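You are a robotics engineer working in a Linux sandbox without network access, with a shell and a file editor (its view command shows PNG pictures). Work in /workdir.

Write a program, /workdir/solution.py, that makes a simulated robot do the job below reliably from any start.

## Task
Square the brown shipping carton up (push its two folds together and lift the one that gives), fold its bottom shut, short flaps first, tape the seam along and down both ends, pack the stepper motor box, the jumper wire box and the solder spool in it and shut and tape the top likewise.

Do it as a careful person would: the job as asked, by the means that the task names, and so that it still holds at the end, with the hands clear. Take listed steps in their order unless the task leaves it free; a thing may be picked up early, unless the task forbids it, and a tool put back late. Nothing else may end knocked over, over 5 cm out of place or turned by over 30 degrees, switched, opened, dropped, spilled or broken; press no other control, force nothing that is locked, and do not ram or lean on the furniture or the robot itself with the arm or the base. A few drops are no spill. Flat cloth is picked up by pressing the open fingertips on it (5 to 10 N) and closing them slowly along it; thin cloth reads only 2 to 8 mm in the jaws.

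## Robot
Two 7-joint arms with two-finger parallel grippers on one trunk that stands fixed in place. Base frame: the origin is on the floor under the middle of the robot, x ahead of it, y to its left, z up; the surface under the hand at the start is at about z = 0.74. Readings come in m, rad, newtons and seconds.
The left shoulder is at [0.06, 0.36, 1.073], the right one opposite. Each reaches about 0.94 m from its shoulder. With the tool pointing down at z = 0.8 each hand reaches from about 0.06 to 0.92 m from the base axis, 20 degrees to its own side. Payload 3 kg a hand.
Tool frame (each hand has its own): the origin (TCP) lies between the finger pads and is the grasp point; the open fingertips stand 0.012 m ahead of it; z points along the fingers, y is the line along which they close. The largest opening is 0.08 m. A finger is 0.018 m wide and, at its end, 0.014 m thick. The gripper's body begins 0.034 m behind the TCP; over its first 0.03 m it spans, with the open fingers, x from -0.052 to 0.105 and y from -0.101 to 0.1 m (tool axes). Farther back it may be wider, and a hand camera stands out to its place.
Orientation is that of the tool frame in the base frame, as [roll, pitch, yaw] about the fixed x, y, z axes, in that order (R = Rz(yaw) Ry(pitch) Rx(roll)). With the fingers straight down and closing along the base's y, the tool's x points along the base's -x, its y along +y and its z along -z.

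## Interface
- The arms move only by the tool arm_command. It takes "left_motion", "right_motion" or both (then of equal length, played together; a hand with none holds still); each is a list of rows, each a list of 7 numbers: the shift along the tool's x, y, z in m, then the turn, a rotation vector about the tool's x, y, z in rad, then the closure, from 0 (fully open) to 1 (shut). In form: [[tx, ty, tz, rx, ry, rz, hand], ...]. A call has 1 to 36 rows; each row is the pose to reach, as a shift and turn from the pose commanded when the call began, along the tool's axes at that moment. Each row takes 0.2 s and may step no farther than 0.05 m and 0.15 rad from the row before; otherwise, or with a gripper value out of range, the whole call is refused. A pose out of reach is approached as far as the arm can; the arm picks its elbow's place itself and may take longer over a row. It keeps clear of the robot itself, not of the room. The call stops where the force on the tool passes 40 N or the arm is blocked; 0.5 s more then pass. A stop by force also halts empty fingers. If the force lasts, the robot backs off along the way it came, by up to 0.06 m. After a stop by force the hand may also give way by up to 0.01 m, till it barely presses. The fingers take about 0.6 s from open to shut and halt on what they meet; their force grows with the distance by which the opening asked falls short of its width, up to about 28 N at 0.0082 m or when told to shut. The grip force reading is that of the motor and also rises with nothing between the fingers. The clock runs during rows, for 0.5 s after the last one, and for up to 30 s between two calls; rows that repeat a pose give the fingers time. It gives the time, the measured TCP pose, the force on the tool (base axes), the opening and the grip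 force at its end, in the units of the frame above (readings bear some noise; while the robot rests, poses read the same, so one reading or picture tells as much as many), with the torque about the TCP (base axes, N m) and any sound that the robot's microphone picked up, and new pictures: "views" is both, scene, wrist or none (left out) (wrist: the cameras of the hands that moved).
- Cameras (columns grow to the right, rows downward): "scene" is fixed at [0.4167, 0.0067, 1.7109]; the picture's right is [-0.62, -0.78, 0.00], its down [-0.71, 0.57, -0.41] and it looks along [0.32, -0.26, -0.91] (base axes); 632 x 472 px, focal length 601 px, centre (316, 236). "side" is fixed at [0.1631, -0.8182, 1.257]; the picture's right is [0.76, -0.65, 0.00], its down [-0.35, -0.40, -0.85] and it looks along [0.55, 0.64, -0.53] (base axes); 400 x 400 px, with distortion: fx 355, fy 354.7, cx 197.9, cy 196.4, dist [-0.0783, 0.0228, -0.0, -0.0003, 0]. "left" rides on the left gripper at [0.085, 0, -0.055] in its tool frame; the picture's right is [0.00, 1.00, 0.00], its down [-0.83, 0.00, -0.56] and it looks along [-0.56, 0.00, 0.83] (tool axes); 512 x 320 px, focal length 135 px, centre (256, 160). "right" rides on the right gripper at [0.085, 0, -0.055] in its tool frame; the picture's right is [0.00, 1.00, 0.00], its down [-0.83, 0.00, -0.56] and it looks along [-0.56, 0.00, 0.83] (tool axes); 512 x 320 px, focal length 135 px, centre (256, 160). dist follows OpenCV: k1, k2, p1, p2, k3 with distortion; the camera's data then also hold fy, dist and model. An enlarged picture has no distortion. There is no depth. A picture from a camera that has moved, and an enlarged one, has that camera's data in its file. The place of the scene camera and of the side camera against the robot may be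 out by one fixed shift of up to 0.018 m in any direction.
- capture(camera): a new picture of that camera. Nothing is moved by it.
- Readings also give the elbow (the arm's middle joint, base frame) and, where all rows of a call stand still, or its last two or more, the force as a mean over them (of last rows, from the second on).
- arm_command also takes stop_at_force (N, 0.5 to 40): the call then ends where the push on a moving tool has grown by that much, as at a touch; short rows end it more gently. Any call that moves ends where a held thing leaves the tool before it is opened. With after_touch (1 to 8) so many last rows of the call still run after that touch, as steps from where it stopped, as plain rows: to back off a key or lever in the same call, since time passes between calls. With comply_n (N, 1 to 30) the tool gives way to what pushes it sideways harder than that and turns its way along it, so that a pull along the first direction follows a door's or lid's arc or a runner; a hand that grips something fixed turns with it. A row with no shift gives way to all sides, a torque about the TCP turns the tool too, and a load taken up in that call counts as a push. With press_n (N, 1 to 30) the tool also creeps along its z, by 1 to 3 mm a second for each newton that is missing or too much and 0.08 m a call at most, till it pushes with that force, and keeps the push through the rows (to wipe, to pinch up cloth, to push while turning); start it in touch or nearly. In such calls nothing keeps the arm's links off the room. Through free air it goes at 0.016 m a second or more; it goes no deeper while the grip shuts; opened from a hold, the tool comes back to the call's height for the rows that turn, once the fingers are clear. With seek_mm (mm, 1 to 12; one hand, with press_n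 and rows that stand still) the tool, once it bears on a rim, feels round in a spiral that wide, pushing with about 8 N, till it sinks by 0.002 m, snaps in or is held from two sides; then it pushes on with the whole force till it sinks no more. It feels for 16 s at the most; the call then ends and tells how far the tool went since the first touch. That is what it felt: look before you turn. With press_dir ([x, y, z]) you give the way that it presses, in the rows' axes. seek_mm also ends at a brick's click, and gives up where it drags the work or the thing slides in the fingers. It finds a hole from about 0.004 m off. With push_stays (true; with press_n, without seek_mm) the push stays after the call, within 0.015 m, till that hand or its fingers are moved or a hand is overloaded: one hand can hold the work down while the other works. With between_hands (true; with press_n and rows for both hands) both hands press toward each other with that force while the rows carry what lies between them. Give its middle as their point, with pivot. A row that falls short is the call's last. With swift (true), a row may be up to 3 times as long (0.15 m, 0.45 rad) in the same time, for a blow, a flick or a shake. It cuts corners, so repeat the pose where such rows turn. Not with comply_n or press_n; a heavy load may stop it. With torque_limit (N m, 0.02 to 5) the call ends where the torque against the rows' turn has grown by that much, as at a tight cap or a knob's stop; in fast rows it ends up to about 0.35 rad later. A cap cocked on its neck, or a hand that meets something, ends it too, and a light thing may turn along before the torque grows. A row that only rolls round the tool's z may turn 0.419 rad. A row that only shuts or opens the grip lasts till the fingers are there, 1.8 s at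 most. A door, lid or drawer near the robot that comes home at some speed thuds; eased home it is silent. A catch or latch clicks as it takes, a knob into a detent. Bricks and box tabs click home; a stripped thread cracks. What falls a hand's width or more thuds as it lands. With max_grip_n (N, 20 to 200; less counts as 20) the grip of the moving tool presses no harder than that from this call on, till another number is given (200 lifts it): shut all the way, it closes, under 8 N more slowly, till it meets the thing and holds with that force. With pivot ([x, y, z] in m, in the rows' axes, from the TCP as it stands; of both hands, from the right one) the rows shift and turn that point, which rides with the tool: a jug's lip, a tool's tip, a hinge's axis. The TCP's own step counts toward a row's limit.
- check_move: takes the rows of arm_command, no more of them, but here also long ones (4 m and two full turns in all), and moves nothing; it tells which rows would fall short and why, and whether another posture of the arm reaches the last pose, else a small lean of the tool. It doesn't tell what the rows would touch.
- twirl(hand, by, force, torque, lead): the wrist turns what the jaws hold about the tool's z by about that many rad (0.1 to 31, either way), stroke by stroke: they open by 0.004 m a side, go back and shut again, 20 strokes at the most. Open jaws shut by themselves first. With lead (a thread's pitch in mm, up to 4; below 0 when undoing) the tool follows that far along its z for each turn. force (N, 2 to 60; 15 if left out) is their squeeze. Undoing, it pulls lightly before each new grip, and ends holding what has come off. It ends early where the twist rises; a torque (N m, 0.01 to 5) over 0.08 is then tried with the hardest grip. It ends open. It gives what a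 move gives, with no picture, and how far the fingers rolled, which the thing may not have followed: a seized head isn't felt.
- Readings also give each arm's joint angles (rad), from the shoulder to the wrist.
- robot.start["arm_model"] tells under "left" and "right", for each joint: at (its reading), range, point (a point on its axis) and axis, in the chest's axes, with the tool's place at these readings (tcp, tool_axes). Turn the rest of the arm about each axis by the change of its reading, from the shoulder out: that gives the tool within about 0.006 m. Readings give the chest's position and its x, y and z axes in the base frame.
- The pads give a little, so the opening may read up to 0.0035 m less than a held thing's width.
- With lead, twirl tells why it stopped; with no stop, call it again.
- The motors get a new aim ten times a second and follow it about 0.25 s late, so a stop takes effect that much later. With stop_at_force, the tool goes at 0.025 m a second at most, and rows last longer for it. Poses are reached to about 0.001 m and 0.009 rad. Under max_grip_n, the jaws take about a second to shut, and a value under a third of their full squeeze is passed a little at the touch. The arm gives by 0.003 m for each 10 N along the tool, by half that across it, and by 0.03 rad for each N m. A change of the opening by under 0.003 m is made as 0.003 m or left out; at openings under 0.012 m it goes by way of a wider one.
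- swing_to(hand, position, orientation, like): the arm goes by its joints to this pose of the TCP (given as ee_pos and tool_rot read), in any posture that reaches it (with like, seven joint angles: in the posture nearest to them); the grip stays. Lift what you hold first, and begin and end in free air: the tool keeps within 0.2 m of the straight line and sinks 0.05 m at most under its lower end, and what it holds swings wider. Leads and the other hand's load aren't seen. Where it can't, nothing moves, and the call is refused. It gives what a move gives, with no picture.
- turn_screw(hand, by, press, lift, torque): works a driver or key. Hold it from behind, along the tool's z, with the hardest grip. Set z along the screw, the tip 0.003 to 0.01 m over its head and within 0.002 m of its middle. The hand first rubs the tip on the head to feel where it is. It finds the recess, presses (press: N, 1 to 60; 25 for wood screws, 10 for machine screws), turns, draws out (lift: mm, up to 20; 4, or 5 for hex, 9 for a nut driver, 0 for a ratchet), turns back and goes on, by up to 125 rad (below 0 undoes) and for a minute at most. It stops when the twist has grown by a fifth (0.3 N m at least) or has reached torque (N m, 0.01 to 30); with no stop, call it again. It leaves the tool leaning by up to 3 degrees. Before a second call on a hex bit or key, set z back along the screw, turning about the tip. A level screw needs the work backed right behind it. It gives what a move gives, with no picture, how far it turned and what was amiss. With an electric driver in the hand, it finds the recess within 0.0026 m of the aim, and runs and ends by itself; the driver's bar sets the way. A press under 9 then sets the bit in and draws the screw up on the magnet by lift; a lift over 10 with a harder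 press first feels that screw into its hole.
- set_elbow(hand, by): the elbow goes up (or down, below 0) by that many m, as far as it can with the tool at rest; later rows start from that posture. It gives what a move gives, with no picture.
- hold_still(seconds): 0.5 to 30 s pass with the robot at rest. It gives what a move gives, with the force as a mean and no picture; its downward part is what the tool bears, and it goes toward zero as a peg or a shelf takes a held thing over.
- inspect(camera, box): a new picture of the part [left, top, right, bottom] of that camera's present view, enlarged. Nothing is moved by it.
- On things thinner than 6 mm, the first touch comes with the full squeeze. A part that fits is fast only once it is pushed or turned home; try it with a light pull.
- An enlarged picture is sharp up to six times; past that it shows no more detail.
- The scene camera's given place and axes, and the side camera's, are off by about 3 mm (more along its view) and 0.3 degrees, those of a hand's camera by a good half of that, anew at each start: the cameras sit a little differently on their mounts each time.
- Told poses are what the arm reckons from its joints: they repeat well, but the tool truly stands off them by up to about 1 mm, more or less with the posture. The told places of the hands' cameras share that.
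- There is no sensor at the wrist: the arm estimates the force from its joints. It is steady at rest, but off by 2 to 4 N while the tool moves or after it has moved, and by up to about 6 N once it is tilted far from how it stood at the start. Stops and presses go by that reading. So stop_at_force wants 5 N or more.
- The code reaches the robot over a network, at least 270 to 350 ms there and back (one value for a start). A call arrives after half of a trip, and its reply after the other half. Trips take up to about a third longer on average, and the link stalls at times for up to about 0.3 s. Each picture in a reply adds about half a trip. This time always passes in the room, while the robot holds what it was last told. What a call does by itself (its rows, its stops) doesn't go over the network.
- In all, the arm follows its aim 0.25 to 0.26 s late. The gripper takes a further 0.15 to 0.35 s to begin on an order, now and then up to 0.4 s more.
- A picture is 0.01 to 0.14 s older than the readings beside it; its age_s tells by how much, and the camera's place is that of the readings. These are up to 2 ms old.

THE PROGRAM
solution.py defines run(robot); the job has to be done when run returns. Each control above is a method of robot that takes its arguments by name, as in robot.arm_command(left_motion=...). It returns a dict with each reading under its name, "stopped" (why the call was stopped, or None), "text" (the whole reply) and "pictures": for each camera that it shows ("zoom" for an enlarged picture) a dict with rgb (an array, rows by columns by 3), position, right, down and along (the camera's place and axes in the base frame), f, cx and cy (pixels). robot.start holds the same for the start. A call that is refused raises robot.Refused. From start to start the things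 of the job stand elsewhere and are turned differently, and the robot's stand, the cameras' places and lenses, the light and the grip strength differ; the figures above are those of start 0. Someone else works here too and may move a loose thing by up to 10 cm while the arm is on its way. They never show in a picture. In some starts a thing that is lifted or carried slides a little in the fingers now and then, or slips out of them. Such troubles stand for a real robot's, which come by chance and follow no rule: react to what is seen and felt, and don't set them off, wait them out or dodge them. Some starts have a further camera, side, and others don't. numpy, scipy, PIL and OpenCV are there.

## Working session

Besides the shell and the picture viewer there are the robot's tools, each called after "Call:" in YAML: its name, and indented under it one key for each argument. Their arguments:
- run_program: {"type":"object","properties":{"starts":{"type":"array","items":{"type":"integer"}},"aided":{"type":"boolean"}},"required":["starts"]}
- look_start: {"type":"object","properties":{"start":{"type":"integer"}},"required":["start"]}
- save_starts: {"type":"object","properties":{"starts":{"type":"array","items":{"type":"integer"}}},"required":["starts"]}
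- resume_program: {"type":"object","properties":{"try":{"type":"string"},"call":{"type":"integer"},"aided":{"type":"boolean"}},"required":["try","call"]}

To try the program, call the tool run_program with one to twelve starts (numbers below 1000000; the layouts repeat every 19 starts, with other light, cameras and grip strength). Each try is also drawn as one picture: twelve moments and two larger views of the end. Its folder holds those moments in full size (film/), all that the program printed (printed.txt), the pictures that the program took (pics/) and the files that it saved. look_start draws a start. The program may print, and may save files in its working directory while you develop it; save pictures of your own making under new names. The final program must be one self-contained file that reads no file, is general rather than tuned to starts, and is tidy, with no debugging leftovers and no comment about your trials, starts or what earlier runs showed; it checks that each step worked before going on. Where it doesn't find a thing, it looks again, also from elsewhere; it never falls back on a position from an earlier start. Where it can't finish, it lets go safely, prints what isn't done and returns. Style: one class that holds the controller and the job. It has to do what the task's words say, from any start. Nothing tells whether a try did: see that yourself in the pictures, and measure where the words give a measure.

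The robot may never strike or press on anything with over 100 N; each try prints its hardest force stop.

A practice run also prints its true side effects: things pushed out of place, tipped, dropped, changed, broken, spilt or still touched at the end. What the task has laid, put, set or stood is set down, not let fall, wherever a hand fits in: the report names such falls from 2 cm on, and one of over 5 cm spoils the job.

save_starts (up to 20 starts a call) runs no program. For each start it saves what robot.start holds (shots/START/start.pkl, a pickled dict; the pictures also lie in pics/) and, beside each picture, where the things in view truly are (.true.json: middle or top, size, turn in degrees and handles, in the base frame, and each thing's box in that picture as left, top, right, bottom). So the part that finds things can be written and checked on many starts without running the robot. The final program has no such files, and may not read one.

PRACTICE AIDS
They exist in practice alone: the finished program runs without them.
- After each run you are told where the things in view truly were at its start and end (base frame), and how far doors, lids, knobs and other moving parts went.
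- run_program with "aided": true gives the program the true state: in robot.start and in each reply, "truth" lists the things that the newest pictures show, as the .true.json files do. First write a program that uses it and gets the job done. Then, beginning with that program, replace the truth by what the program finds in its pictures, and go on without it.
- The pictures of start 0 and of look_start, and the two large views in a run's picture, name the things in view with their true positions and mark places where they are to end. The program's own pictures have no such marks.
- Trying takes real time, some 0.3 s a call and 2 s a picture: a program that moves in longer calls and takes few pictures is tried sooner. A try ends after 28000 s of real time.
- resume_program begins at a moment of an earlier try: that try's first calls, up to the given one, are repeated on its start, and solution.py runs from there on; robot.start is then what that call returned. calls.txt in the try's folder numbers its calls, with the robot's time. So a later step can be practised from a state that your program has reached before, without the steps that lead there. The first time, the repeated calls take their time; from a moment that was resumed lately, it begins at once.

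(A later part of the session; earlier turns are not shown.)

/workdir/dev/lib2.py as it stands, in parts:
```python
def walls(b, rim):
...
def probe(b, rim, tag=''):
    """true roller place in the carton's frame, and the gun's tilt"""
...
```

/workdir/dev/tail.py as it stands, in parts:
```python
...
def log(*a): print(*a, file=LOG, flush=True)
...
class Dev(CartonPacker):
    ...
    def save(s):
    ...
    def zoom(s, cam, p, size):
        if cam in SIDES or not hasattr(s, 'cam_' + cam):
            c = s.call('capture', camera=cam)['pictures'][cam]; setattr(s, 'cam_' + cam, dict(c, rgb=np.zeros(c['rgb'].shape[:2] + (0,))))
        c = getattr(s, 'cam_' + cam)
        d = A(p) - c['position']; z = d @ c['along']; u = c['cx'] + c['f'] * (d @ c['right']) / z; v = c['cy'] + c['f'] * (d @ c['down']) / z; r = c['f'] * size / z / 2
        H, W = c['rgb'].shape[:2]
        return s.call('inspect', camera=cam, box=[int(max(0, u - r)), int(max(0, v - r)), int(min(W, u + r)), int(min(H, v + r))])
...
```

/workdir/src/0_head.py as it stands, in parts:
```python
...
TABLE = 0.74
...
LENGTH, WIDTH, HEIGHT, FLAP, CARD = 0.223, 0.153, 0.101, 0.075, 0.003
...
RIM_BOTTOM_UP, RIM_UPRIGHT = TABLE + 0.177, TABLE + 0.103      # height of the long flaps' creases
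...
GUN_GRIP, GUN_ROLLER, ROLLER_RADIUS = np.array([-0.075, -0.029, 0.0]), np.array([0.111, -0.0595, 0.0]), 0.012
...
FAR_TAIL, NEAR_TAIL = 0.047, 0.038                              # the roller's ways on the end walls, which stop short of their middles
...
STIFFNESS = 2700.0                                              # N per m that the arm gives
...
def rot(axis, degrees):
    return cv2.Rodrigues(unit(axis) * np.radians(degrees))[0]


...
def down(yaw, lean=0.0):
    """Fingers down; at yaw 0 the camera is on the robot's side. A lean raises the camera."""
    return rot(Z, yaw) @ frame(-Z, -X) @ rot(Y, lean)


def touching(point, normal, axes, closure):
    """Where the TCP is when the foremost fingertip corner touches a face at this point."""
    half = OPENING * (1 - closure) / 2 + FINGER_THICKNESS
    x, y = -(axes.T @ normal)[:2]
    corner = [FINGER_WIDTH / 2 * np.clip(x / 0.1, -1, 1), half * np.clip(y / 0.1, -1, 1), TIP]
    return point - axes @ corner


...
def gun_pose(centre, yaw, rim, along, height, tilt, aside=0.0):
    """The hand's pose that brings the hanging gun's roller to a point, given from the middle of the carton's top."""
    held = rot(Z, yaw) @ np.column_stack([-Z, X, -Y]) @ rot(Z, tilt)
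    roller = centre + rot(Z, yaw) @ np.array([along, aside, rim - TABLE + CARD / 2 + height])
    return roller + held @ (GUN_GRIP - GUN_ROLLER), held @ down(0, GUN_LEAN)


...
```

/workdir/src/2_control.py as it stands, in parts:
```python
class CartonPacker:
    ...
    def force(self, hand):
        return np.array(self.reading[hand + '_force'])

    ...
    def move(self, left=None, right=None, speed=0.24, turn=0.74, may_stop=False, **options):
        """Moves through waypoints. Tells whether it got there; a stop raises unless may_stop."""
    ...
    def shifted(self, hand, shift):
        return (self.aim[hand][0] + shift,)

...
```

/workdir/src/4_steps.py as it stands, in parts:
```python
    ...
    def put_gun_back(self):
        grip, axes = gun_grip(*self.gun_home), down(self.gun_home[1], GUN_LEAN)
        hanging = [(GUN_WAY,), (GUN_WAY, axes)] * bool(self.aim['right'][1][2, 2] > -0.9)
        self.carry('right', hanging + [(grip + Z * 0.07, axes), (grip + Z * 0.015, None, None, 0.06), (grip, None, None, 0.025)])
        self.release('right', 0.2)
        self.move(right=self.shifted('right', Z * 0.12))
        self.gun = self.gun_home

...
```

```bash
cd /workdir; cat dev/build.sh dev/final.sh dev/tail.py dev/j.py dev/x.py dev/b.sh dev/lib2.py dev/ed.py; ls runs | tail -15
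```

```text
#!/bin/bash
# build.sh exp.py [try call] : dev build of solution.py
cd /workdir
python3 - "$@" <<'P'
import sys,glob,pickle
s=''.join(open(f).read() for f in sorted(glob.glob('src/[0-9]_*.py')))
R={}
if len(sys.argv)>2:
    st=pickle.load(open(sorted(glob.glob(f'runs/{sys.argv[2]}*/states.pkl'),key=len)[0],'rb')); n=int(sys.argv[3]); R={'n':n,'state':st[n]}
s+=f'\n\nRESUME={R!r}\n'+open('dev/tail.py').read()+open(sys.argv[1]).read()
open('solution.py','w').write(s); compile(s,'s','exec')
P
#!/bin/bash
cd /workdir; cat src/[0-9]_*.py src/7_run.txt > solution.py; python3 -m py_compile solution.py; wc solution.py


# ======================= development harness =======================
import sys, re, pickle, traceback
np.set_printoptions(precision=4, suppress=True, linewidth=200)
LOG = open('log.txt', 'w')
def log(*a): print(*a, file=LOG, flush=True)
A = np.array
class Dev(CartonPacker):
    def __init__(s, robot):
        s.T = {}; s.stage_no = 0; s.n = RESUME.get('n', 0); s.states = {}; s.pend = None
        super().__init__(robot)
        s.__dict__.update(pickle.loads(RESUME['state']) if RESUME else {})
        if RESUME and 'gun_home' not in pickle.loads(RESUME['state']): s.gun = None
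        s.note(robot.start)
        for c in s.cameras.values(): c.setdefault('shift', np.zeros(3))
    def note(s, o):
        for t in o.get('truth', []) or []: s.T[t['name'].replace('brown shipping carton', 'c')] = dict(t, n=s.n)
    def save(s):
        s.states[s.n] = pickle.dumps({k: v for k, v in s.__dict__.items() if k not in ('robot', 'reading', 'T', 'n', 'states', 'pend', 'views', 'sought', 'vlog')})
        if s.pend:
            tag, hs, o = s.pend; s.pend = None
            extra = [re.sub(r'out of reach, approached as far as the arm can: row \d+', 'out of reach', l)[:140] for l in o['text'].split('\n') if l and not l.startswith(('time_s', 'left_', 'right_', 'chest', 'left joints', 'right joints', 'stops so far'))]
            out = f"#{s.n} t{o['time_s']:.0f} {tag}"
            for h in hs:
                e = np.round((s.pose(h)[0] - s.aim[h][0]) * 1000).astype(int); q = A(o[h + '_joint angles'])
                lo, hi = A(s.robot.start.get('arm_model', LIM)[h]['range']).T if False else LIM
                m = np.minimum(q - lo, hi - q)
                out += f" |{h[0]} e{e.tolist()} F{np.round(o[h + '_force']).astype(int).tolist()}" + (f" gap{o[h + '_finger_gap'] * 1000:.1f}" if o[h + '_grasp_force'] > 5 else '') + (f" LIM q{np.round(q, 2).tolist()}" if m.min() < .15 else '')
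            log(out.replace(', ', ','), *extra)
    def call(s, control, **k):
        s.save(); s.n += 1
        if s.n == RESUME.get('n', 0) + 760: raise SystemError('call cap')
        try: o = super().call(control, **k)
        except Exception as e:
            log('#', s.n, 'REFUSED', control, str(e)[:300]); raise
        if o.get('pictures'): s.note(o)
        if control in ('arm_command', 'swing_to'):
            tag = [f.name for f in traceback.extract_stack() if f.name not in ('call', 'move', 'move_both', 'move_hand', 'carry', 'swing', 'grip', '<listcomp>', '<lambda>')][-1]
            s.pend = (tag[:12], [h for h in SIDES if h + '_motion' in k or k.get('hand') == h], o)
        return o
    def finish(s):
        s.save(); pickle.dump(s.states, open('states.pkl', 'wb'))
    def peek(s, *cams, tag=''):
        n0 = s.n + 1
        for c in cams or ('scene',): s.call('capture', camera=c)
        new = {k: t for k, t in s.T.items() if t['n'] >= n0}
        log('   PEEK', s.n, tag, ' '.join(''.join(w[0] for w in k.split()[1:]) + ':%.0f' % t['now'] for k, t in sorted(new.items()) if 'now' in t),
            *[f"{k[:8]}:{t.get('centre', t.get('top'))} y{t.get('yaw')}" + (f" t{t['tilt']}" if t.get('tilt') else '') for k, t in new.items() if k == 'c inside' or ('I' in tag and k in SIZES) or ('G' in tag and 'tape' in k)])
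        return new
    def true_flat(s):
        new = s.peek('scene')
        if 'c back wall' not in new: new.update(s.peek('right', 'left'))
        a = A(new['c back wall']['pivot']); u = unit(np.cross(A(new['c back wall']['axis']) * [1, 1, 0], Z)); a[2] = TABLE
        log('   flat', a + .185 * u, np.degrees(np.arctan2(u[1], u[0])))
        return a + 0.185 * u, np.degrees(np.arctan2(u[1], u[0]))
    def true_box(s, near, tag=''):
        t = s.peek('scene', tag=tag)['c inside']
        return A([*t['top'][:2], TABLE]), near + wrap(t['yaw'] - near, 180)
    def true_side(s):
        new = s.peek('scene'); t = new['c inside']; a = wrap(t['yaw'] + 90, 180)
        c = A([*t['top'][:2], TABLE]) + rot(Z, a) @ A([.045, -.0765 * cos(180 - s.T['c back wall']['now']), 0])
        log('   side', c, a); return c, a
    def zoom(s, cam, p, size):
        if cam in SIDES or not hasattr(s, 'cam_' + cam):
            c = s.call('capture', camera=cam)['pictures'][cam]; setattr(s, 'cam_' + cam, dict(c, rgb=np.zeros(c['rgb'].shape[:2] + (0,))))
        c = getattr(s, 'cam_' + cam)
        d = A(p) - c['position']; z = d @ c['along']; u = c['cx'] + c['f'] * (d @ c['right']) / z; v = c['cy'] + c['f'] * (d @ c['down']) / z; r = c['f'] * size / z / 2
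        H, W = c['rgb'].shape[:2]
        return s.call('inspect', camera=cam, box=[int(max(0, u - r)), int(max(0, v - r)), int(min(W, u + r)), int(min(H, v + r))])
    def tr(s, model, found):
        """truth against a fit"""
        T = {k: t for k, t in s.T.items() if t['n'] >= s.n - 2}; fn = getattr(model, 'func', model).__name__
        try:
            if fn == 'resting_gun':
                w = T['red tape gun']; name = GUN; per = 360; d = A(w['centre']) - w['handles'][0]; yaw = w['yaw']
                if found[3] == 180: yaw = np.degrees(np.arctan2(d[1], d[0])) + 10.9
                t = (*(w['handles'][0] + rot(Z, yaw) @ rot(Y, -found[4]) @ rot(X, found[3]) @ A([.125, .029, 0]))[:2], yaw); extra = f" tilt{w['tilt']} dz{d[2] * 1e3:.0f}" if w['tilt'] or found[3] else ''
            elif fn == 'placed':
                name = [k for k, v in [*LOOKS.items(), *HUES.items()] if v is model.args[0]][0]
                if name == FLAT:
                    w = T['c back wall']; a = A(w['pivot']); u = unit(np.cross(A(w['axis']) * [1, 1, 0], Z)); t = (*(a + .185 * u)[:2], np.degrees(np.arctan2(u[1], u[0]))); per = 180
                elif name == ON_END: return name
                else: w = T[name]; t = (*w['centre'][:2], w['yaw'] - 90); per = 1 if name == SPOOL else 360
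                extra = f" tilt{w['tilt']}" if w.get('tilt') else ''
            else:
                name = fn[:8]; per = 180; extra = ' T ' + ' '.join(''.join(w[0] for w in k.split()[1:]) + ':%.0f' % t['now'] for k, t in sorted(T.items()) if 'now' in t and (k == 'c back wall' or abs(t['now']) > 1.5 and 'flap' in k and abs(t['now'] - 90) > .7))
                ws = [t for k, t in T.items() if 'wall' in k]; b = T['c back wall']; c = T['c']
                t = (*((A(b['centre']) + c['centre']) / 2)[:2], c['yaw'])
            return f"{name[:8]} err({(found[0] - t[0]) * 1e3:.0f},{(found[1] - t[1]) * 1e3:.0f},{wrap(found[2] - t[2], per):.1f}){extra}"
        except KeyError:
            if fn == 'resting_gun': return GUN
            if fn != 'placed' and 'c inside' in T:
                w = T['c inside']; return f"{name} err~({(found[0] - w['top'][0]) * 1e3:.0f},{(found[1] - w['top'][1]) * 1e3:.0f},{wrap(found[2] - w['yaw'], 180):.1f}){extra}"
            return name[:8] + (extra if fn != 'placed' else '')
    def measure(s, model, guess, steps, cameras, screens=()):
        f, q = super().measure(model, guess, steps, cameras, screens)
        who = traceback.extract_stack()[-2].name
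        log(f"   m{s.n} {who[:4]} {''.join(c[0] for c in cameras)} q{q * 100:.0f} ({f[0]:.3f},{f[1]:.3f},{','.join('%.0f' % v for v in f[2:])}) d{np.hypot(*(f[:2] - np.atleast_2d(guess)[0][:2])) * 1e3:.0f}", s.tr(model, f))
        if os.environ.get('DRAW', '1'):
            ims = []
            for v in s.views:
                im = np.ascontiguousarray(v['rgb'][..., ::-1]); im[v['free'] == 0] //= 2
                for _, parts in model(*f): cv2.drawContours(im, cv2.findContours(silhouette(v, parts), cv2.RETR_LIST, cv2.CHAIN_APPROX_NONE)[0], -1, (0, 255, 255), 1)
                ims.append(cv2.resize(im, (400, 250)))
            if ims: cv2.imwrite(f'm{s.n:03d}.jpg', np.hstack(ims))
        return f, q
    def search(s, model, rest, steps, camera, screens):
        f, q = super().search(model, rest, steps, camera, screens)
        log(f"   s{s.n} {camera} q{q * 100:.0f}", '' if f is None else f"({f[0]:.3f},{f[1]:.3f},{','.join('%.0f' % v for v in f[2:])}) " + s.tr(model, f)); return f, q
    def job(s, last=99):
        if not s.cameras: s.go_home(); s.learn_cameras()
        st = s.stages()
        for i in range(s.stage_no, min(last, len(st))):
            s.stage_no = i; s.save(); log(f'== {i} {st[i][0]} @{s.n} t{s.reading["time_s"]:.0f}'); s.see_through(st[i][1])
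        s.stage_no = i + 1; s.go_home(); log('== DONE', s.n)
import os, builtins
def print(*a, **k):
    if k: return builtins.print(*a, **k)
    log('!!', *a)
LIM = A([[-2.86, -1.73, -2.86, 0.1, -2.86, -0.58, -3.65], [2.86, 1.73, 2.86, 3.04, 2.86, 3.12, 2.08]])
def run(robot):
    b = Dev(robot)
    try: main(b)
    except Exception:
        log(traceback.format_exc()[-500:]); b.peek('scene', 'left', 'right', tag='IG')
    finally: b.finish()
def main(b): b.job()
def main(b):
    b.job(5); b.peek('scene')
#!/bin/bash
python3 /workdir/dev/brief.py "$@" | grep -av "roll |r.*LIM\|alig s q9\|lies l q[6-9]\| q0 $\|meas slr q[89]\|meas s\?l q[5-9].*err(-\?[0-7],-\?[0-7],\|s[0-9]* scene q[3-6].*tape gun$" | cut -c1-170
def walls(b, rim):
    c, yaw = b.carton; ax = rot(Z, yaw); top = c + Z * (rim - TABLE)
    b.go_home()
    b.move(right=[(top + ax @ A([-.16, 0, .12]), down(yaw), 0), (top + ax @ A([-.16, 0, .03]), down(yaw, -12), 0)])
    b.zoom('right', top + ax @ A([-.113, 0, -.04]), .16)
    b.move(right=[(top + ax @ A([-.16, 0, .12]), down(yaw), 0)])
    b.move(right=b.turning('right', top + ax @ A([.14, 0, .1]), yaw + 180))
    b.move(right=[(top + ax @ A([.15, 0, .035]), down(yaw + 180, -10), 0)])
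    b.zoom('right', top + ax @ A([.113, 0, -.04]), .16)
    b.move(right=[(top + ax @ A([.14, 0, .12]), down(yaw + 180), 0)])
    b.go_home()
    b.zoom('scene', top, .3)
def probe(b, rim, tag=''):
    """true roller place in the carton's frame, and the gun's tilt"""
    n0 = b.n; b.call('capture', camera='scene'); t = b.T.get('red tape gun')
    if not t or t['n'] <= n0: b.call('capture', camera='left'); t = b.T.get('red tape gun')
    if not t or t['n'] <= n0: return log('   no truth')
    w = b.T['c inside']; yaw = 22 + wrap(w['yaw'] - 22, 180); ax = rot(Z, yaw)
    top = A([*w['top'][:2], rim + CARD / 2]) - ax @ X * .002
    d = (A(t['centre']) - t['handles'][0]) @ ax; tilt = np.degrees(np.arctan2(d[0], -d[2])) - 10.9
    h = (A(t['handles'][0]) - top) @ ax; r = h + A([.234 * sin(tilt) - .03 * cos(tilt), d[1] * 2.5, -.234 * cos(tilt) - .03 * sin(tilt)])
    log(f'   PROBE {tag} tilt{tilt:.1f} roller{np.round(r * 1000).astype(int).tolist()}')
class F:
    def __init__(s,n):
        import glob; s.p=glob.glob(f'/workdir/src/{n}*.py')[0]; s.t=open(s.p).read()
    def rep(s,a,b,n=1):
        assert s.t.count(a)==n,(s.p,a,s.t.count(a)); s.t=s.t.replace(a,b); s.w(); return s
    def cut(s,a,b,new):
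        i=s.t.index(a); j=s.t.index(b,i) if b else len(s.t); s.t=s.t[:i]+new+s.t[j:]; s.w(); return s
    def w(s): open(s.p,'w').write(s.t)
070_start18
070_start4
071_start1
072_start1
073_start1
074_start1
074_start12
074_start14
074_start19
074_start21
074_start22
074_start24
074_start25
074_start26
074_start27
```

```bash
cd /workdir; grep -n "==\|!!" runs/074_start19/log.txt | cut -c1-200; sed -n '/^#21[0-9] /,/^#25[0-9] /p' runs/074_start19/log.txt | cut -c1-190 | head -90
```

```text
4:== 0 square the carton up @6 t4
106:== 1 turn it bottom up @122 t197
120:== 2 line it up @141 t226
133:== 3 fold the bottom's short flaps @159 t255
145:== 4 fold the bottom's long flaps @177 t287
157:== 5 tape the bottom @194 t314
163:!! Starting over, since the thing has been moved.
284:!! Starting over, since the tape does not take hold.
312:!! Starting over, since the tape does not take hold.
367:!! Starting over, since a move was cut short (stopped in row 6 (right hand): the held thing left the tool; the commanded pose is now the measured one).
380:!! Starting over, since a move was cut short (stopped in row 2 (right hand): the force on the tool passed its limit at 40 N (the readings are from after the stop); the commanded pose is now the me
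519:!! Starting over, since a move was cut short (stopped in row 9 (right hand): the held thing left the tool; the commanded pose is now the measured one).
578:!! Starting over, since a move was cut short (a pose is out of reach).
592:!! Starting over, since the thing has been moved.
599:!! Starting over, since the thing has been moved.
604:    s.stage_no = i; s.save(); log(f'== {i} {st[i][0]} @{s.n} t{s.reading["time_s"]:.0f}'); s.see_through(st[i][1])
#213 t341 hold_flaps_s |l e[0,0,0] F[1,0,1]
#214 t344 hold_flaps_s |l e[1,-1,5] F[0,0,9]
#215 t347 take_gun |r e[0,1,0] F[1,0,1]
   m216 meas r q89 (0.695,-0.627,34,0,0,0) d8 tape gun err(3,2,0.1)
#217 t350 take_gun |r e[0,0,0] F[-2,-1,2]
#218 t352 seize |r e[0,0,0] F[-1,0,2] gap22.1
#219 t354 take_gun |r e[0,0,-1] F[-1,0,-3] gap22.1
#220 t359 run_tape |r e[0,0,0] F[-3,0,0] gap22.1
#221 t364 run_tape |r e[0,0,0] F[-2,0,0] gap22.1
#222 t367 roll |r e[1,-1,0] F[2,1,0] gap22.4
#223 t369 roll |r e[0,0,0] F[-2,1,1] gap22.1
#224 t371 roll |r e[1,0,0] F[0,2,0] gap22.6 heard: rip
#225 t376 roll |r e[0,0,0] F[-2,-1,1] gap22.1 heard: rip
#226 t377 run_tape |r e[0,0,2] F[-2,-1,7] gap22.1 heard: rip
#227 t381 run_tape |l e[0,0,0] F[0,0,-2]
#228 t382 run_tape |l e[0,0,6] F[-2,0,11]
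#229 t388 roll |r e[0,0,1] F[-3,0,4] gap22.4 heard: rip, rip, rip, rip
#230 t392 roll |r e[-1,0,-1] F[-6,-2,1] gap23.1 LIM q[-0.06,-0.25,0.16,2.9,1.51,1.5,-0.65]
#231 t393 roll |r e[-1,0,-1] F[-5,0,0] gap23.4 LIM q[-0.06,-0.2,0.16,2.9,1.51,1.49,-0.7]
#232 t395 run_tape |r e[0,0,0] F[-2,0,0] gap23.4 heard: snap
#233 t399 run_tape |r e[0,0,0] F[-1,0,-1] gap22.1
#234 t400 run_tape |l e[-1,0,-1] F[-2,-2,-2]
#235 t408 put_gun_back |r e[0,0,1] F[0,-1,1] gap22.1
#236 t410 release |r e[0,0,0] F[0,-1,2]
#237 t412 put_gun_back |r e[0,0,-1] F[0,0,1]
#238 t415 go_home |l e[0,0,0] F[-2,0,-3] |r e[0,-1,0] F[0,0,1]
#239 t418 go_home |l e[0,0,0] F[1,-2,-1]
#240 t421 go_home |r e[0,0,0] F[0,0,0]
   m242 meas sr q83 (0.709,-0.624,33,0,0,0) d15 tape gun
   m245 meas slr q95 (0.586,-0.037,22,4,88,89) d1 standing err(3,1,0.1) T bw:93 lbf:96 rbf:96
#246 t428 hold_flaps_s |l e[0,1,0] F[0,-1,-2]
   m249 conf slr q95 (0.587,-0.036,22,4,88,89) d2 standing err(4,3,0.1) T bw:93 lbf:96 rbf:96
#250 t432 hold_flaps_s |l e[0,0,0] F[-1,0,-1]
```

```bash
cd /workdir; for r in 074_start1 074_start22 074_start26 074_start12; do echo $r; grep -a "roll  *|\|roll |\|run_tape |r" runs/$r/log.txt | cut -c1-150 | head -13; done
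cat dev/lib2.py > dev/e.py; cat >> dev/e.py <<'E'
def main(b):
    centre, yaw = b.carton; rim = RIM_BOTTOM_UP; end = (LENGTH + CARD) / 2; sag = -0.0005
    def roll(*poses, speed=0.03):
        b.move(right=[gun_pose(centre, yaw, rim, a, h + sag, t) for a, h, t in poses], speed=speed)
    probe(b, rim, 'start')
    for out, height, tilt in ((0.008, 0.006, 58), (0.016, 0.001, 60), (0.016, -0.004, 62), (0.003, -0.009, 65), (0.002, -0.018, 65), (0.002, -0.028, 65)):
        roll((-end - out, height, tilt)); probe(b, rim, f'{out} {height} {tilt}')
    for tilt in (68, 71, 74):
        roll((-end - 0.002, -0.028, tilt)); probe(b, rim, f'{tilt}')
    roll((-end - 0.002, -0.038, 74)); probe(b, rim)
    b.zoom('scene', centre + rot(Z, yaw) @ X * -end + Z * 0.17, .25)
E
dev/build.sh dev/e.py 074_start19 229
```

```text
074_start1
#228 t397 run_tape |r e[0,1,1] F[2,1,-3] gap22.1
#229 t402 run_tape |r e[0,0,0] F[2,2,-4] gap22.1
#230 t405 roll |r e[2,-1,0] F[7,4,-6] gap22.3 heard: rip
#231 t410 roll |r e[0,0,2] F[2,1,2] gap22.1 heard: rip, rip, rip
#232 t411 run_tape |r e[0,0,2] F[2,2,4] gap22.1
#235 t423 roll |r e[0,1,2] F[3,2,4] gap21.9 heard: rip, rip, rip, rip
#236 t427 roll |r e[-2,-1,-1] F[-4,0,-3] gap22.1 LIM q[-0.08,-0.28,0.18,2.93,1.52,1.51,-0.64] heard: rip
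#237 t428 roll |r e[-2,0,-1] F[-5,-1,-2] gap22.1 LIM q[-0.08,-0.24,0.18,2.92,1.53,1.5,-0.68] heard: rip
#238 t430 run_tape |r e[0,0,0] F[0,1,-5] gap22.1 heard: snap
#239 t434 run_tape |r e[1,0,-1] F[1,2,-5] gap22.1
#414 t730 run_tape |r e[0,-1,0] F[2,1,-4] gap22.1
#415 t735 run_tape |r e[0,0,0] F[1,1,-4] gap22.1
#416 t738 roll |r e[2,0,1] F[6,4,-6] gap22.3 heard: rip
074_start22
#226 t372 run_tape |r e[0,0,0] F[0,2,-4] gap22.1
#227 t377 run_tape |r e[0,0,1] F[-1,2,-4] gap22.1
#228 t379 roll |r e[2,0,0] F[5,3,-6] gap22.1 heard: rip
#229 t384 roll |r e[0,0,2] F[-1,1,4] gap22.1 heard: rip, rip, rip
#230 t385 run_tape |r e[0,0,2] F[-2,1,4] gap22.1
#233 t396 roll |r e[0,1,2] F[-1,4,4] gap22.1 heard: rip, rip, rip, rip
#234 t400 roll |r e[-2,0,0] F[-5,0,-3] gap22.1 LIM q[-0.02,-0.29,0.16,2.93,1.57,1.47,-0.63] heard: rip
#235 t401 roll |r e[-2,-1,-1] F[-7,2,-3] gap22.1 LIM q[-0.02,-0.24,0.16,2.92,1.57,1.47,-0.67] heard: rip
#236 t403 run_tape |r e[-1,0,0] F[-5,1,-7] gap22.1 heard: snap
#237 t406 run_tape |r e[0,0,0] F[-2,3,-6] gap22.1
#425 t719 run_tape |r e[0,0,0] F[-1,1,-3] gap22.1
#426 t724 run_tape |r e[0,0,0] F[-1,1,-4] gap22.1
#427 t727 roll |r e[1,1,1] F[4,5,-4] gap22.1 heard: rip
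074_start26
#177 t275 run_tape |r e[0,0,0] F[1,-4,-4] gap21.8
#178 t280 run_tape |r e[1,0,0] F[2,-4,-2] gap21.8
#179 t282 roll |r e[1,0,1] F[6,-2,-3] gap22.2 heard: rip
#180 t287 roll |r e[0,0,2] F[0,-4,1] gap21.8 heard: rip, rip, rip
#181 t288 run_tape |r e[0,0,3] F[0,-5,5] gap21.8
#184 t300 roll |r e[0,0,2] F[0,-6,6] gap21.8 heard: rip, rip, rip, rip
#185 t303 roll |r e[-2,0,-1] F[-4,-6,0] gap22.2 LIM q[-0.15,-0.28,0.2,2.92,1.49,1.53,-0.65] heard: rip
#186 t304 roll |r e[-2,0,0] F[-5,-6,-1] gap22.2 LIM q[-0.15,-0.24,0.2,2.92,1.49,1.52,-0.68] heard: rip
#187 t307 run_tape |r e[0,0,0] F[-1,-5,-4] gap22.2 heard: snap
#188 t311 run_tape |r e[0,1,1] F[2,-3,-4] gap21.8
#382 t625 run_tape |r e[0,0,0] F[0,-3,-3] gap21.8
#383 t630 run_tape |r e[1,0,0] F[1,-3,-1] gap21.8
#384 t633 roll |r e[2,0,1] F[7,-1,-4] gap22.2 heard: rip
074_start12
#231 t394 run_tape |r e[0,0,1] F[-1,-2,-1] gap22.1
#232 t399 run_tape |r e[0,0,0] F[0,-1,-3] gap22.1
#233 t402 roll |r e[2,0,1] F[5,0,-1] gap22.1 heard: rip
#234 t406 roll |r e[0,0,2] F[-1,-1,6] gap22.1 heard: rip, rip, rip
#235 t407 run_tape |r e[0,0,1] F[-1,-1,5] gap22.1
#238 t420 roll |r e[-1,0,2] F[1,-1,6] gap21.8 heard: rip, rip, rip, rip
#239 t423 roll |r e[-2,-1,-1] F[-7,-5,0] gap22.1 LIM q[0.02,-0.27,0.05,2.92,1.47,1.5,-0.63] heard: rip
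#240 t425 roll |r e[-2,-1,-1] F[-7,-3,1] gap22.1 LIM q[0.02,-0.23,0.05,2.91,1.47,1.49,-0.67] heard: rip
#241 t427 run_tape |r e[0,-1,-1] F[-3,-1,-1] gap22.1 heard: snap
#242 t430 run_tape |r e[0,-1,-1] F[0,0,-2] gap22.1
#560 t978 run_tape |r e[0,0,1] F[0,-1,-2] gap22.1
#561 t983 run_tape |r e[0,0,1] F[0,-1,-1] gap22.1
#562 t986 roll |r e[2,1,1] F[6,1,-2] gap22.3 heard: rip
```

Call:
resume_program:
  try: "074_start19"
  call: 229
  aided: true

```text
start 19: the program ran to its end; ended at 407 s after 23 calls; force stops 0; side effects: spares carton front bottom is still touched; spares gun is still touched; picture: runs/075_start19/film.png
truly, at the start (base frame, m): stepper motor box middle [0.596, -0.104, 0.764], turned 104.0 degrees; brown shipping carton inside top [0.626, -0.296, 0.818], turned -155.0 degrees; jumper wire box middle [0.719, 0.111, 0.755], turned -30.0 degrees; solder spool middle [0.747, -0.013, 0.755], turned 143.0 degrees; brown shipping carton back bottom flap middle [0.471, -0.318, 0.751], turned to 0.0 degrees (shut 90.0, open 0.0); brown shipping carton right bottom flap middle [0.441, -0.337, 0.744], turned to -0.0 degrees (shut 90.0, open 0.0); brown shipping carton back wall middle [0.508, -0.399, 0.751], turned to 178.0 degrees (shut 90.0, open 0.0); brown shipping carton back top flap middle [0.545, -0.48, 0.751], turned to 0.0 degrees (shut 90.0, open 0.0); brown shipping carton front bottom flap middle [0.607, -0.256, 0.742], turned to 0.0 degrees (shut 90.0, open 0.0); brown shipping carton left bottom flap middle [0.641, -0.245, 0.748], turned to 0.0 degrees (shut 90.0, open 0.0); brown shipping carton left wall middle [0.676, -0.322, 0.748], turned to 2.0 degrees (shut 90.0, open 0.0); brown shipping carton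 front top flap middle [0.681, -0.417, 0.742], turned to 0.0 degrees (shut 90.0, open 0.0); brown shipping carton left top flap middle [0.712, -0.399, 0.748], turned to 0.0 degrees (shut 90.0, open 0.0)
truly, at the end (base frame, m): brown shipping carton middle [0.558, 0.033, 0.866], turned -158.0 degrees; stepper motor box middle [0.74, 0.069, 0.764], turned -45.0 degrees; brown shipping carton inside top [0.586, -0.038, 0.911], turned -158.0 degrees; jumper wire box middle [0.779, 0.2, 0.755], turned -90.0 degrees; solder spool middle [0.681, 0.21, 0.755], turned -72.0 degrees; brown shipping carton front bottom flap middle [0.572, -0.002, 0.917], turned to 90.4 degrees (shut 90.0, open 0.0); red tape gun middle [0.362, -0.127, 0.96], turned 20.0 degrees; brown shipping carton left bottom flap middle [0.651, -0.01, 0.91], turned to 95.1 degrees (shut 90.0, open 0.0); brown shipping carton back bottom flap middle [0.594, -0.076, 0.917], turned to 90.4 degrees (shut 90.0, open 0.0); brown shipping carton right bottom flap middle [0.515, -0.068, 0.909], turned to 96.5 degrees (shut 90.0, open 0.0); brown shipping carton left wall middle [0.687, 0.002, 0.866], turned to 87.4 degrees (shut 90.0, open 0.0); brown shipping carton back wall middle [0.608, -0.112, 0.866], turned to 92.6 degrees (shut 90.0, open 0.0); brown shipping carton front top flap middle [0.558, 0.033, 0.778], turned to 0.7 degrees (shut 90.0, open 0.0); brown shipping carton right wall middle [0.479, -0.08, 0.866], turned to 87.4 degrees (shut 90.0, open 0.0); brown shipping carton left top flap middle [0.687, 0.002, 0.782], turned to 0.0 degrees (shut 90.0, open 0.0); brown shipping carton back top flap middle [0.608, -0.111, 0.778], turned to 1.1 degrees (shut 90.0, open 0.0)
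truly, parts that move: brown shipping carton back bottom flap turns from 90 (shut) to 0 (open) degrees: 0 at the start, 0 to 90.6 on the way, 90.4 at the end; brown shipping carton right bottom flap turns from 90 (shut) to 0 (open) degrees: -0 at the start, -0 to 161.7 on the way, 96.5 at the end; brown shipping carton back wall turns from 90 (shut) to 0 (open) degrees: 178 at the start, 48.6 to 178 on the way, 92.6 at the end; brown shipping carton back top flap turns from 90 (shut) to 0 (open) degrees: 0 at the start, 0 to 1.3 on the way, 1.1 at the end; brown shipping carton front bottom flap turns from 90 (shut) to 0 (open) degrees: 0 at the start, 0 to 90.5 on the way, 90.4 at the end; brown shipping carton left bottom flap turns from 90 (shut) to 0 (open) degrees: 0 at the start, -0.1 to 156.4 on the way, 95.1 at the end; brown shipping carton left wall turns from 90 (shut) to 0 (open) degrees: 2 at the start, 2 to 131.4 on the way, 87.4 at the end; brown shipping carton front top flap turns from 90 (shut) to 0 (open) degrees: 0 at the start, 0 to 1.3 on the way, 0.7 at the end
```

```bash
cd /workdir; cut -c1-170 runs/075_start19/log.txt; ls runs/075_start19/pics | tail -3
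```

```text
   PROBE start tilt60.0 roller[-110, 2, 13]
#231 t390 roll |r e[0,0,-1] F[-2,2,0] gap22.1
   PROBE 0.008 0.006 58 tilt56.9 roller[-125, -1, 4]
#233 t392 roll |r e[0,0,-1] F[-2,0,0] gap22.1 LIM q[-0.06,-0.43,0.15,2.92,1.48,1.53,-0.42]
   PROBE 0.016 0.001 60 tilt58.7 roller[-133, -2, -1]
#235 t394 roll |r e[0,0,0] F[-3,0,0] gap22.1 LIM q[-0.06,-0.4,0.15,2.93,1.49,1.53,-0.49]
   PROBE 0.016 -0.004 62 tilt60.7 roller[-133, -1, -5]
#237 t395 roll |r e[-1,0,-1] F[-5,-1,1] gap22.9 LIM q[-0.06,-0.33,0.16,2.92,1.5,1.52,-0.58]
   PROBE 0.003 -0.009 65 tilt60.1 roller[-129, 0, -21]
#239 t397 roll |r e[-1,0,-1] F[-5,-1,1] gap23.1 LIM q[-0.06,-0.29,0.16,2.91,1.51,1.51,-0.61]
   PROBE 0.002 -0.018 65 tilt60.1 roller[-128, 0, -30]
#241 t399 roll |r e[-1,0,-1] F[-5,0,-1] gap23.1 LIM q[-0.06,-0.25,0.16,2.9,1.51,1.5,-0.65]
   PROBE 0.002 -0.028 65 tilt60.0 roller[-127, -3, -40]
#243 t400 roll |r e[-1,0,0] F[-5,-1,1] gap23.4 LIM q[-0.06,-0.23,0.15,2.92,1.52,1.51,-0.74]
   PROBE 68 tilt62.0 roller[-128, -1, -43]
#245 t402 roll |r e[0,0,-1] F[-5,0,0] gap23.7 LIM q[-0.07,-0.19,0.14,2.92,1.52,1.52,-0.84] heard: rip
   PROBE 71 tilt65.2 roller[-127, -3, -44]
#247 t404 roll |r e[0,0,0] F[-3,0,0] gap23.7 LIM q[-0.07,-0.15,0.14,2.93,1.52,1.52,-0.93]
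   PROBE 74 tilt67.0 roller[-129, -4, -47]
#249 t406 roll |r e[-1,0,-1] F[-6,-1,2] gap23.7 LIM q[-0.07,-0.11,0.14,2.92,1.52,1.52,-0.96]
   PROBE  tilt67.6 roller[-128, -4, -56]
292_scene.png
293_zoom.json
293_zoom.png
```

```bash
cd /workdir; ls runs/074_start19 | grep -v "^m[0-9]"; sed -n 218,222p runs/074_start19/calls.txt | cut -c1-300; sed -n '/^#25[0-9] /,/^#31[0-9] /p' runs/074_start19/log.txt | grep -a "roll\|run_tape\|!!\|meas slr" | cut -c1-170 | head -50
```

```text
calls.txt
film
film.png
log.txt
pics
printed.txt
solution.py
states.pkl
218 352.1 s arm_command
219 354.2 s arm_command
220 359.3 s arm_command
221 364.3 s arm_command
222 367.0 s arm_command
#257 t450 run_tape |r e[0,0,0] F[-1,0,-1] gap22.1
#258 t455 run_tape |r e[0,0,1] F[-2,0,1] gap22.1
#259 t458 roll |r e[1,0,0] F[0,1,0] gap22.6
#260 t459 roll |r e[0,0,0] F[-2,1,-1] gap22.1
#261 t462 roll |r e[1,0,1] F[1,2,-1] gap22.6
#262 t464 roll |r e[1,-1,0] F[-2,0,-1] gap22.1
#263 t466 roll |r e[1,0,0] F[0,1,-1] gap22.9 heard: rip
#264 t470 roll |r e[0,0,1] F[-3,0,5] gap22.1 heard: snap, rip
#265 t472 run_tape |r e[0,0,2] F[-4,0,9] gap22.1
#266 t476 run_tape |l e[0,1,1] F[-2,0,-2]
#267 t477 run_tape |l e[0,-1,6] F[-2,-1,10]
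#268 t483 roll |r e[0,0,1] F[-2,0,4] gap22.6 heard: rip, rip, rip, rip
#269 t487 roll |r e[-1,-1,-1] F[-5,-1,0] gap23.4 LIM q[-0.08,-0.24,0.17,2.9,1.5,1.51,-0.65]
#270 t488 roll |r e[0,0,0] F[-6,0,0] gap23.4
#271 t490 run_tape |r e[-1,0,0] F[-3,0,0] gap23.4 heard: snap
#272 t493 run_tape |r e[0,-1,0] F[-2,1,0] gap22.1
#273 t495 run_tape |l e[0,0,0] F[0,-1,-2]
   m284 meas slr q95 (0.586,-0.036,23,5,89,89) d1 standing err(3,2,0.7) T bw:93 lbf:96 rbf:96
#296 t546 run_tape |r e[0,0,0] F[-2,2,0] gap22.1
#297 t551 run_tape |r e[0,0,0] F[-3,0,0] gap22.1
#298 t554 roll |r e[1,0,0] F[0,0,-1] gap22.6
#299 t556 roll |r e[0,0,0] F[-3,0,-1] gap22.1
#300 t558 roll |r e[1,0,0] F[0,2,-1] gap22.9 heard: rip
#301 t563 roll |r e[0,0,1] F[-3,0,1] gap22.1 heard: rip, rip
#302 t564 run_tape |r e[-1,0,3] F[-4,0,7] gap22.1
#303 t568 run_tape |l e[1,1,0] F[-3,0,-1]
#304 t569 run_tape |l e[0,-1,6] F[-3,0,10]
#305 t575 roll |r e[0,0,0] F[-3,0,6] gap22.6 heard: rip, rip, rip, rip
#306 t579 roll |r e[-1,0,0] F[-5,1,0] gap23.1
#307 t580 roll |r e[-1,0,0] F[-6,0,0] gap23.4
#308 t583 run_tape |r e[0,0,0] F[-3,0,-1] gap23.4
#309 t584 run_tape |r e[-1,0,-1] F[-5,0,-2] gap23.4 heard: snap
#310 t587 run_tape |r e[0,-1,0] F[-2,1,0] gap22.1
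```

View /workdir/runs/075_start19/pics/293_zoom.png

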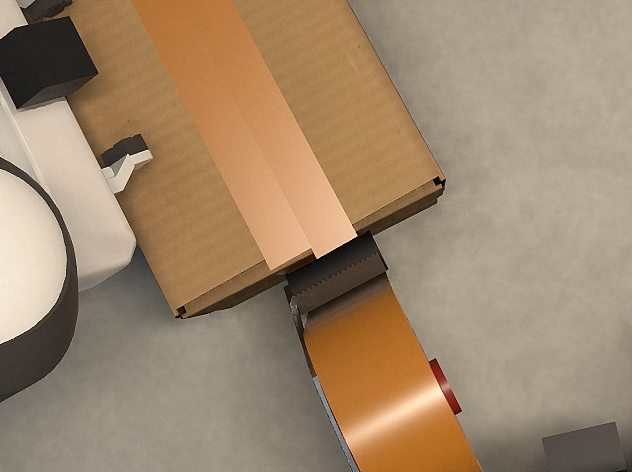

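```bash
cd /workdir; cp -r src tmp/src_074; cat dev/lib2.py > dev/e.py; cat >> dev/e.py <<'E'
def main(b):
    centre, yaw = b.carton; rim = RIM_BOTTOM_UP; end = (LENGTH + CARD) / 2; sag = 0; radius = ROLLER_RADIUS; wall = end + radius
    axes = rot(Z, yaw); top = centre + Z * (rim - TABLE + CARD / 2)
    log('grasp', b.reading['right_grasp_force'])
    def gun(along, height, tilt, wind=0, aside=0):
        tcp, tool = gun_pose(centre, yaw, rim, along, height + sag, tilt, aside)
        return tcp, rot(axes @ -Y, wind) @ tool
    def roll(*poses, speed=0.03, **k):
        b.move(right=[gun(*p) for p in poses], speed=speed, **k); b.save(); probe(b, rim, str(poses[-1]))
    weight = b.force('right')[2]
    roll((wall, -0.045, 0), (wall, -0.045, 0, -5), (wall, -0.03, 2, -7.5), turn=0.2)
    roll((wall, -0.015, 5, -9), turn=0.2)
    roll((wall, -0.004, 8, -4), (end + 0.002, 0.004, 14), (end, radius, 18), (end - 0.022, radius, 20), (end - 0.022, radius - 0.002, 20), turn=0.2)
    sag = np.clip((b.force('right')[2] - weight - 7) / STIFFNESS, -0.003, 0.004)
    b.move(right=gun(end - 0.022, radius - 0.002, 20), speed=0.02)
    steady = axes @ down(-90, -35)
    edge = touching(top + axes @ np.array([0.02, WIDTH / 2 - 0.015, 0]), Z, steady, 0)
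    b.move(left=[b.shifted('left', Z * 0.04 - axes @ X * 0.02), (top + axes @ np.array([-0.1, 0.14, 0.08]),),
                    (edge + axes @ Y * 0.06 + Z * 0.05, steady, 0), (edge + Z * 0.012,)])
    b.move(left=(edge - Z * 0.006,), speed=0.03)
    roll((0.03, 0.008, 28), (0.04 - end, 0.007, 42), (-end, 0.007, 58), speed=0.07)
    roll((-end - 0.008, 0.006, 60), (-end - 0.016, 0.001, 66), (-end - 0.016, -0.004, 72, 1), (-wall, -0.009, 73, 5), (-wall, -0.028, 73, 7.5), turn=0.25)
    roll((-wall, -0.044, 73, 9), turn=0.2)
    roll((-wall, -0.044, 60, 3), (-wall, -0.042, 48, 2), (-end - 0.006, -0.038, 38), turn=0.3)
    b.move(right=[gun(-end - 0.04, -NEAR_TAIL, 38) + (None, 0.06), gun(-end - 0.04, 0.03, 30), gun(-0.05, 0.05, 0, 0, -0.25)])
    b.move(left=[(edge + Z * 0.02,), (edge + axes @ Y * 0.06 + Z * 0.1,)])
    b.put_gun_back()
    walls(b, rim)
E
dev/build.sh dev/e.py 074_start19 221
```

```text
(no output)
```

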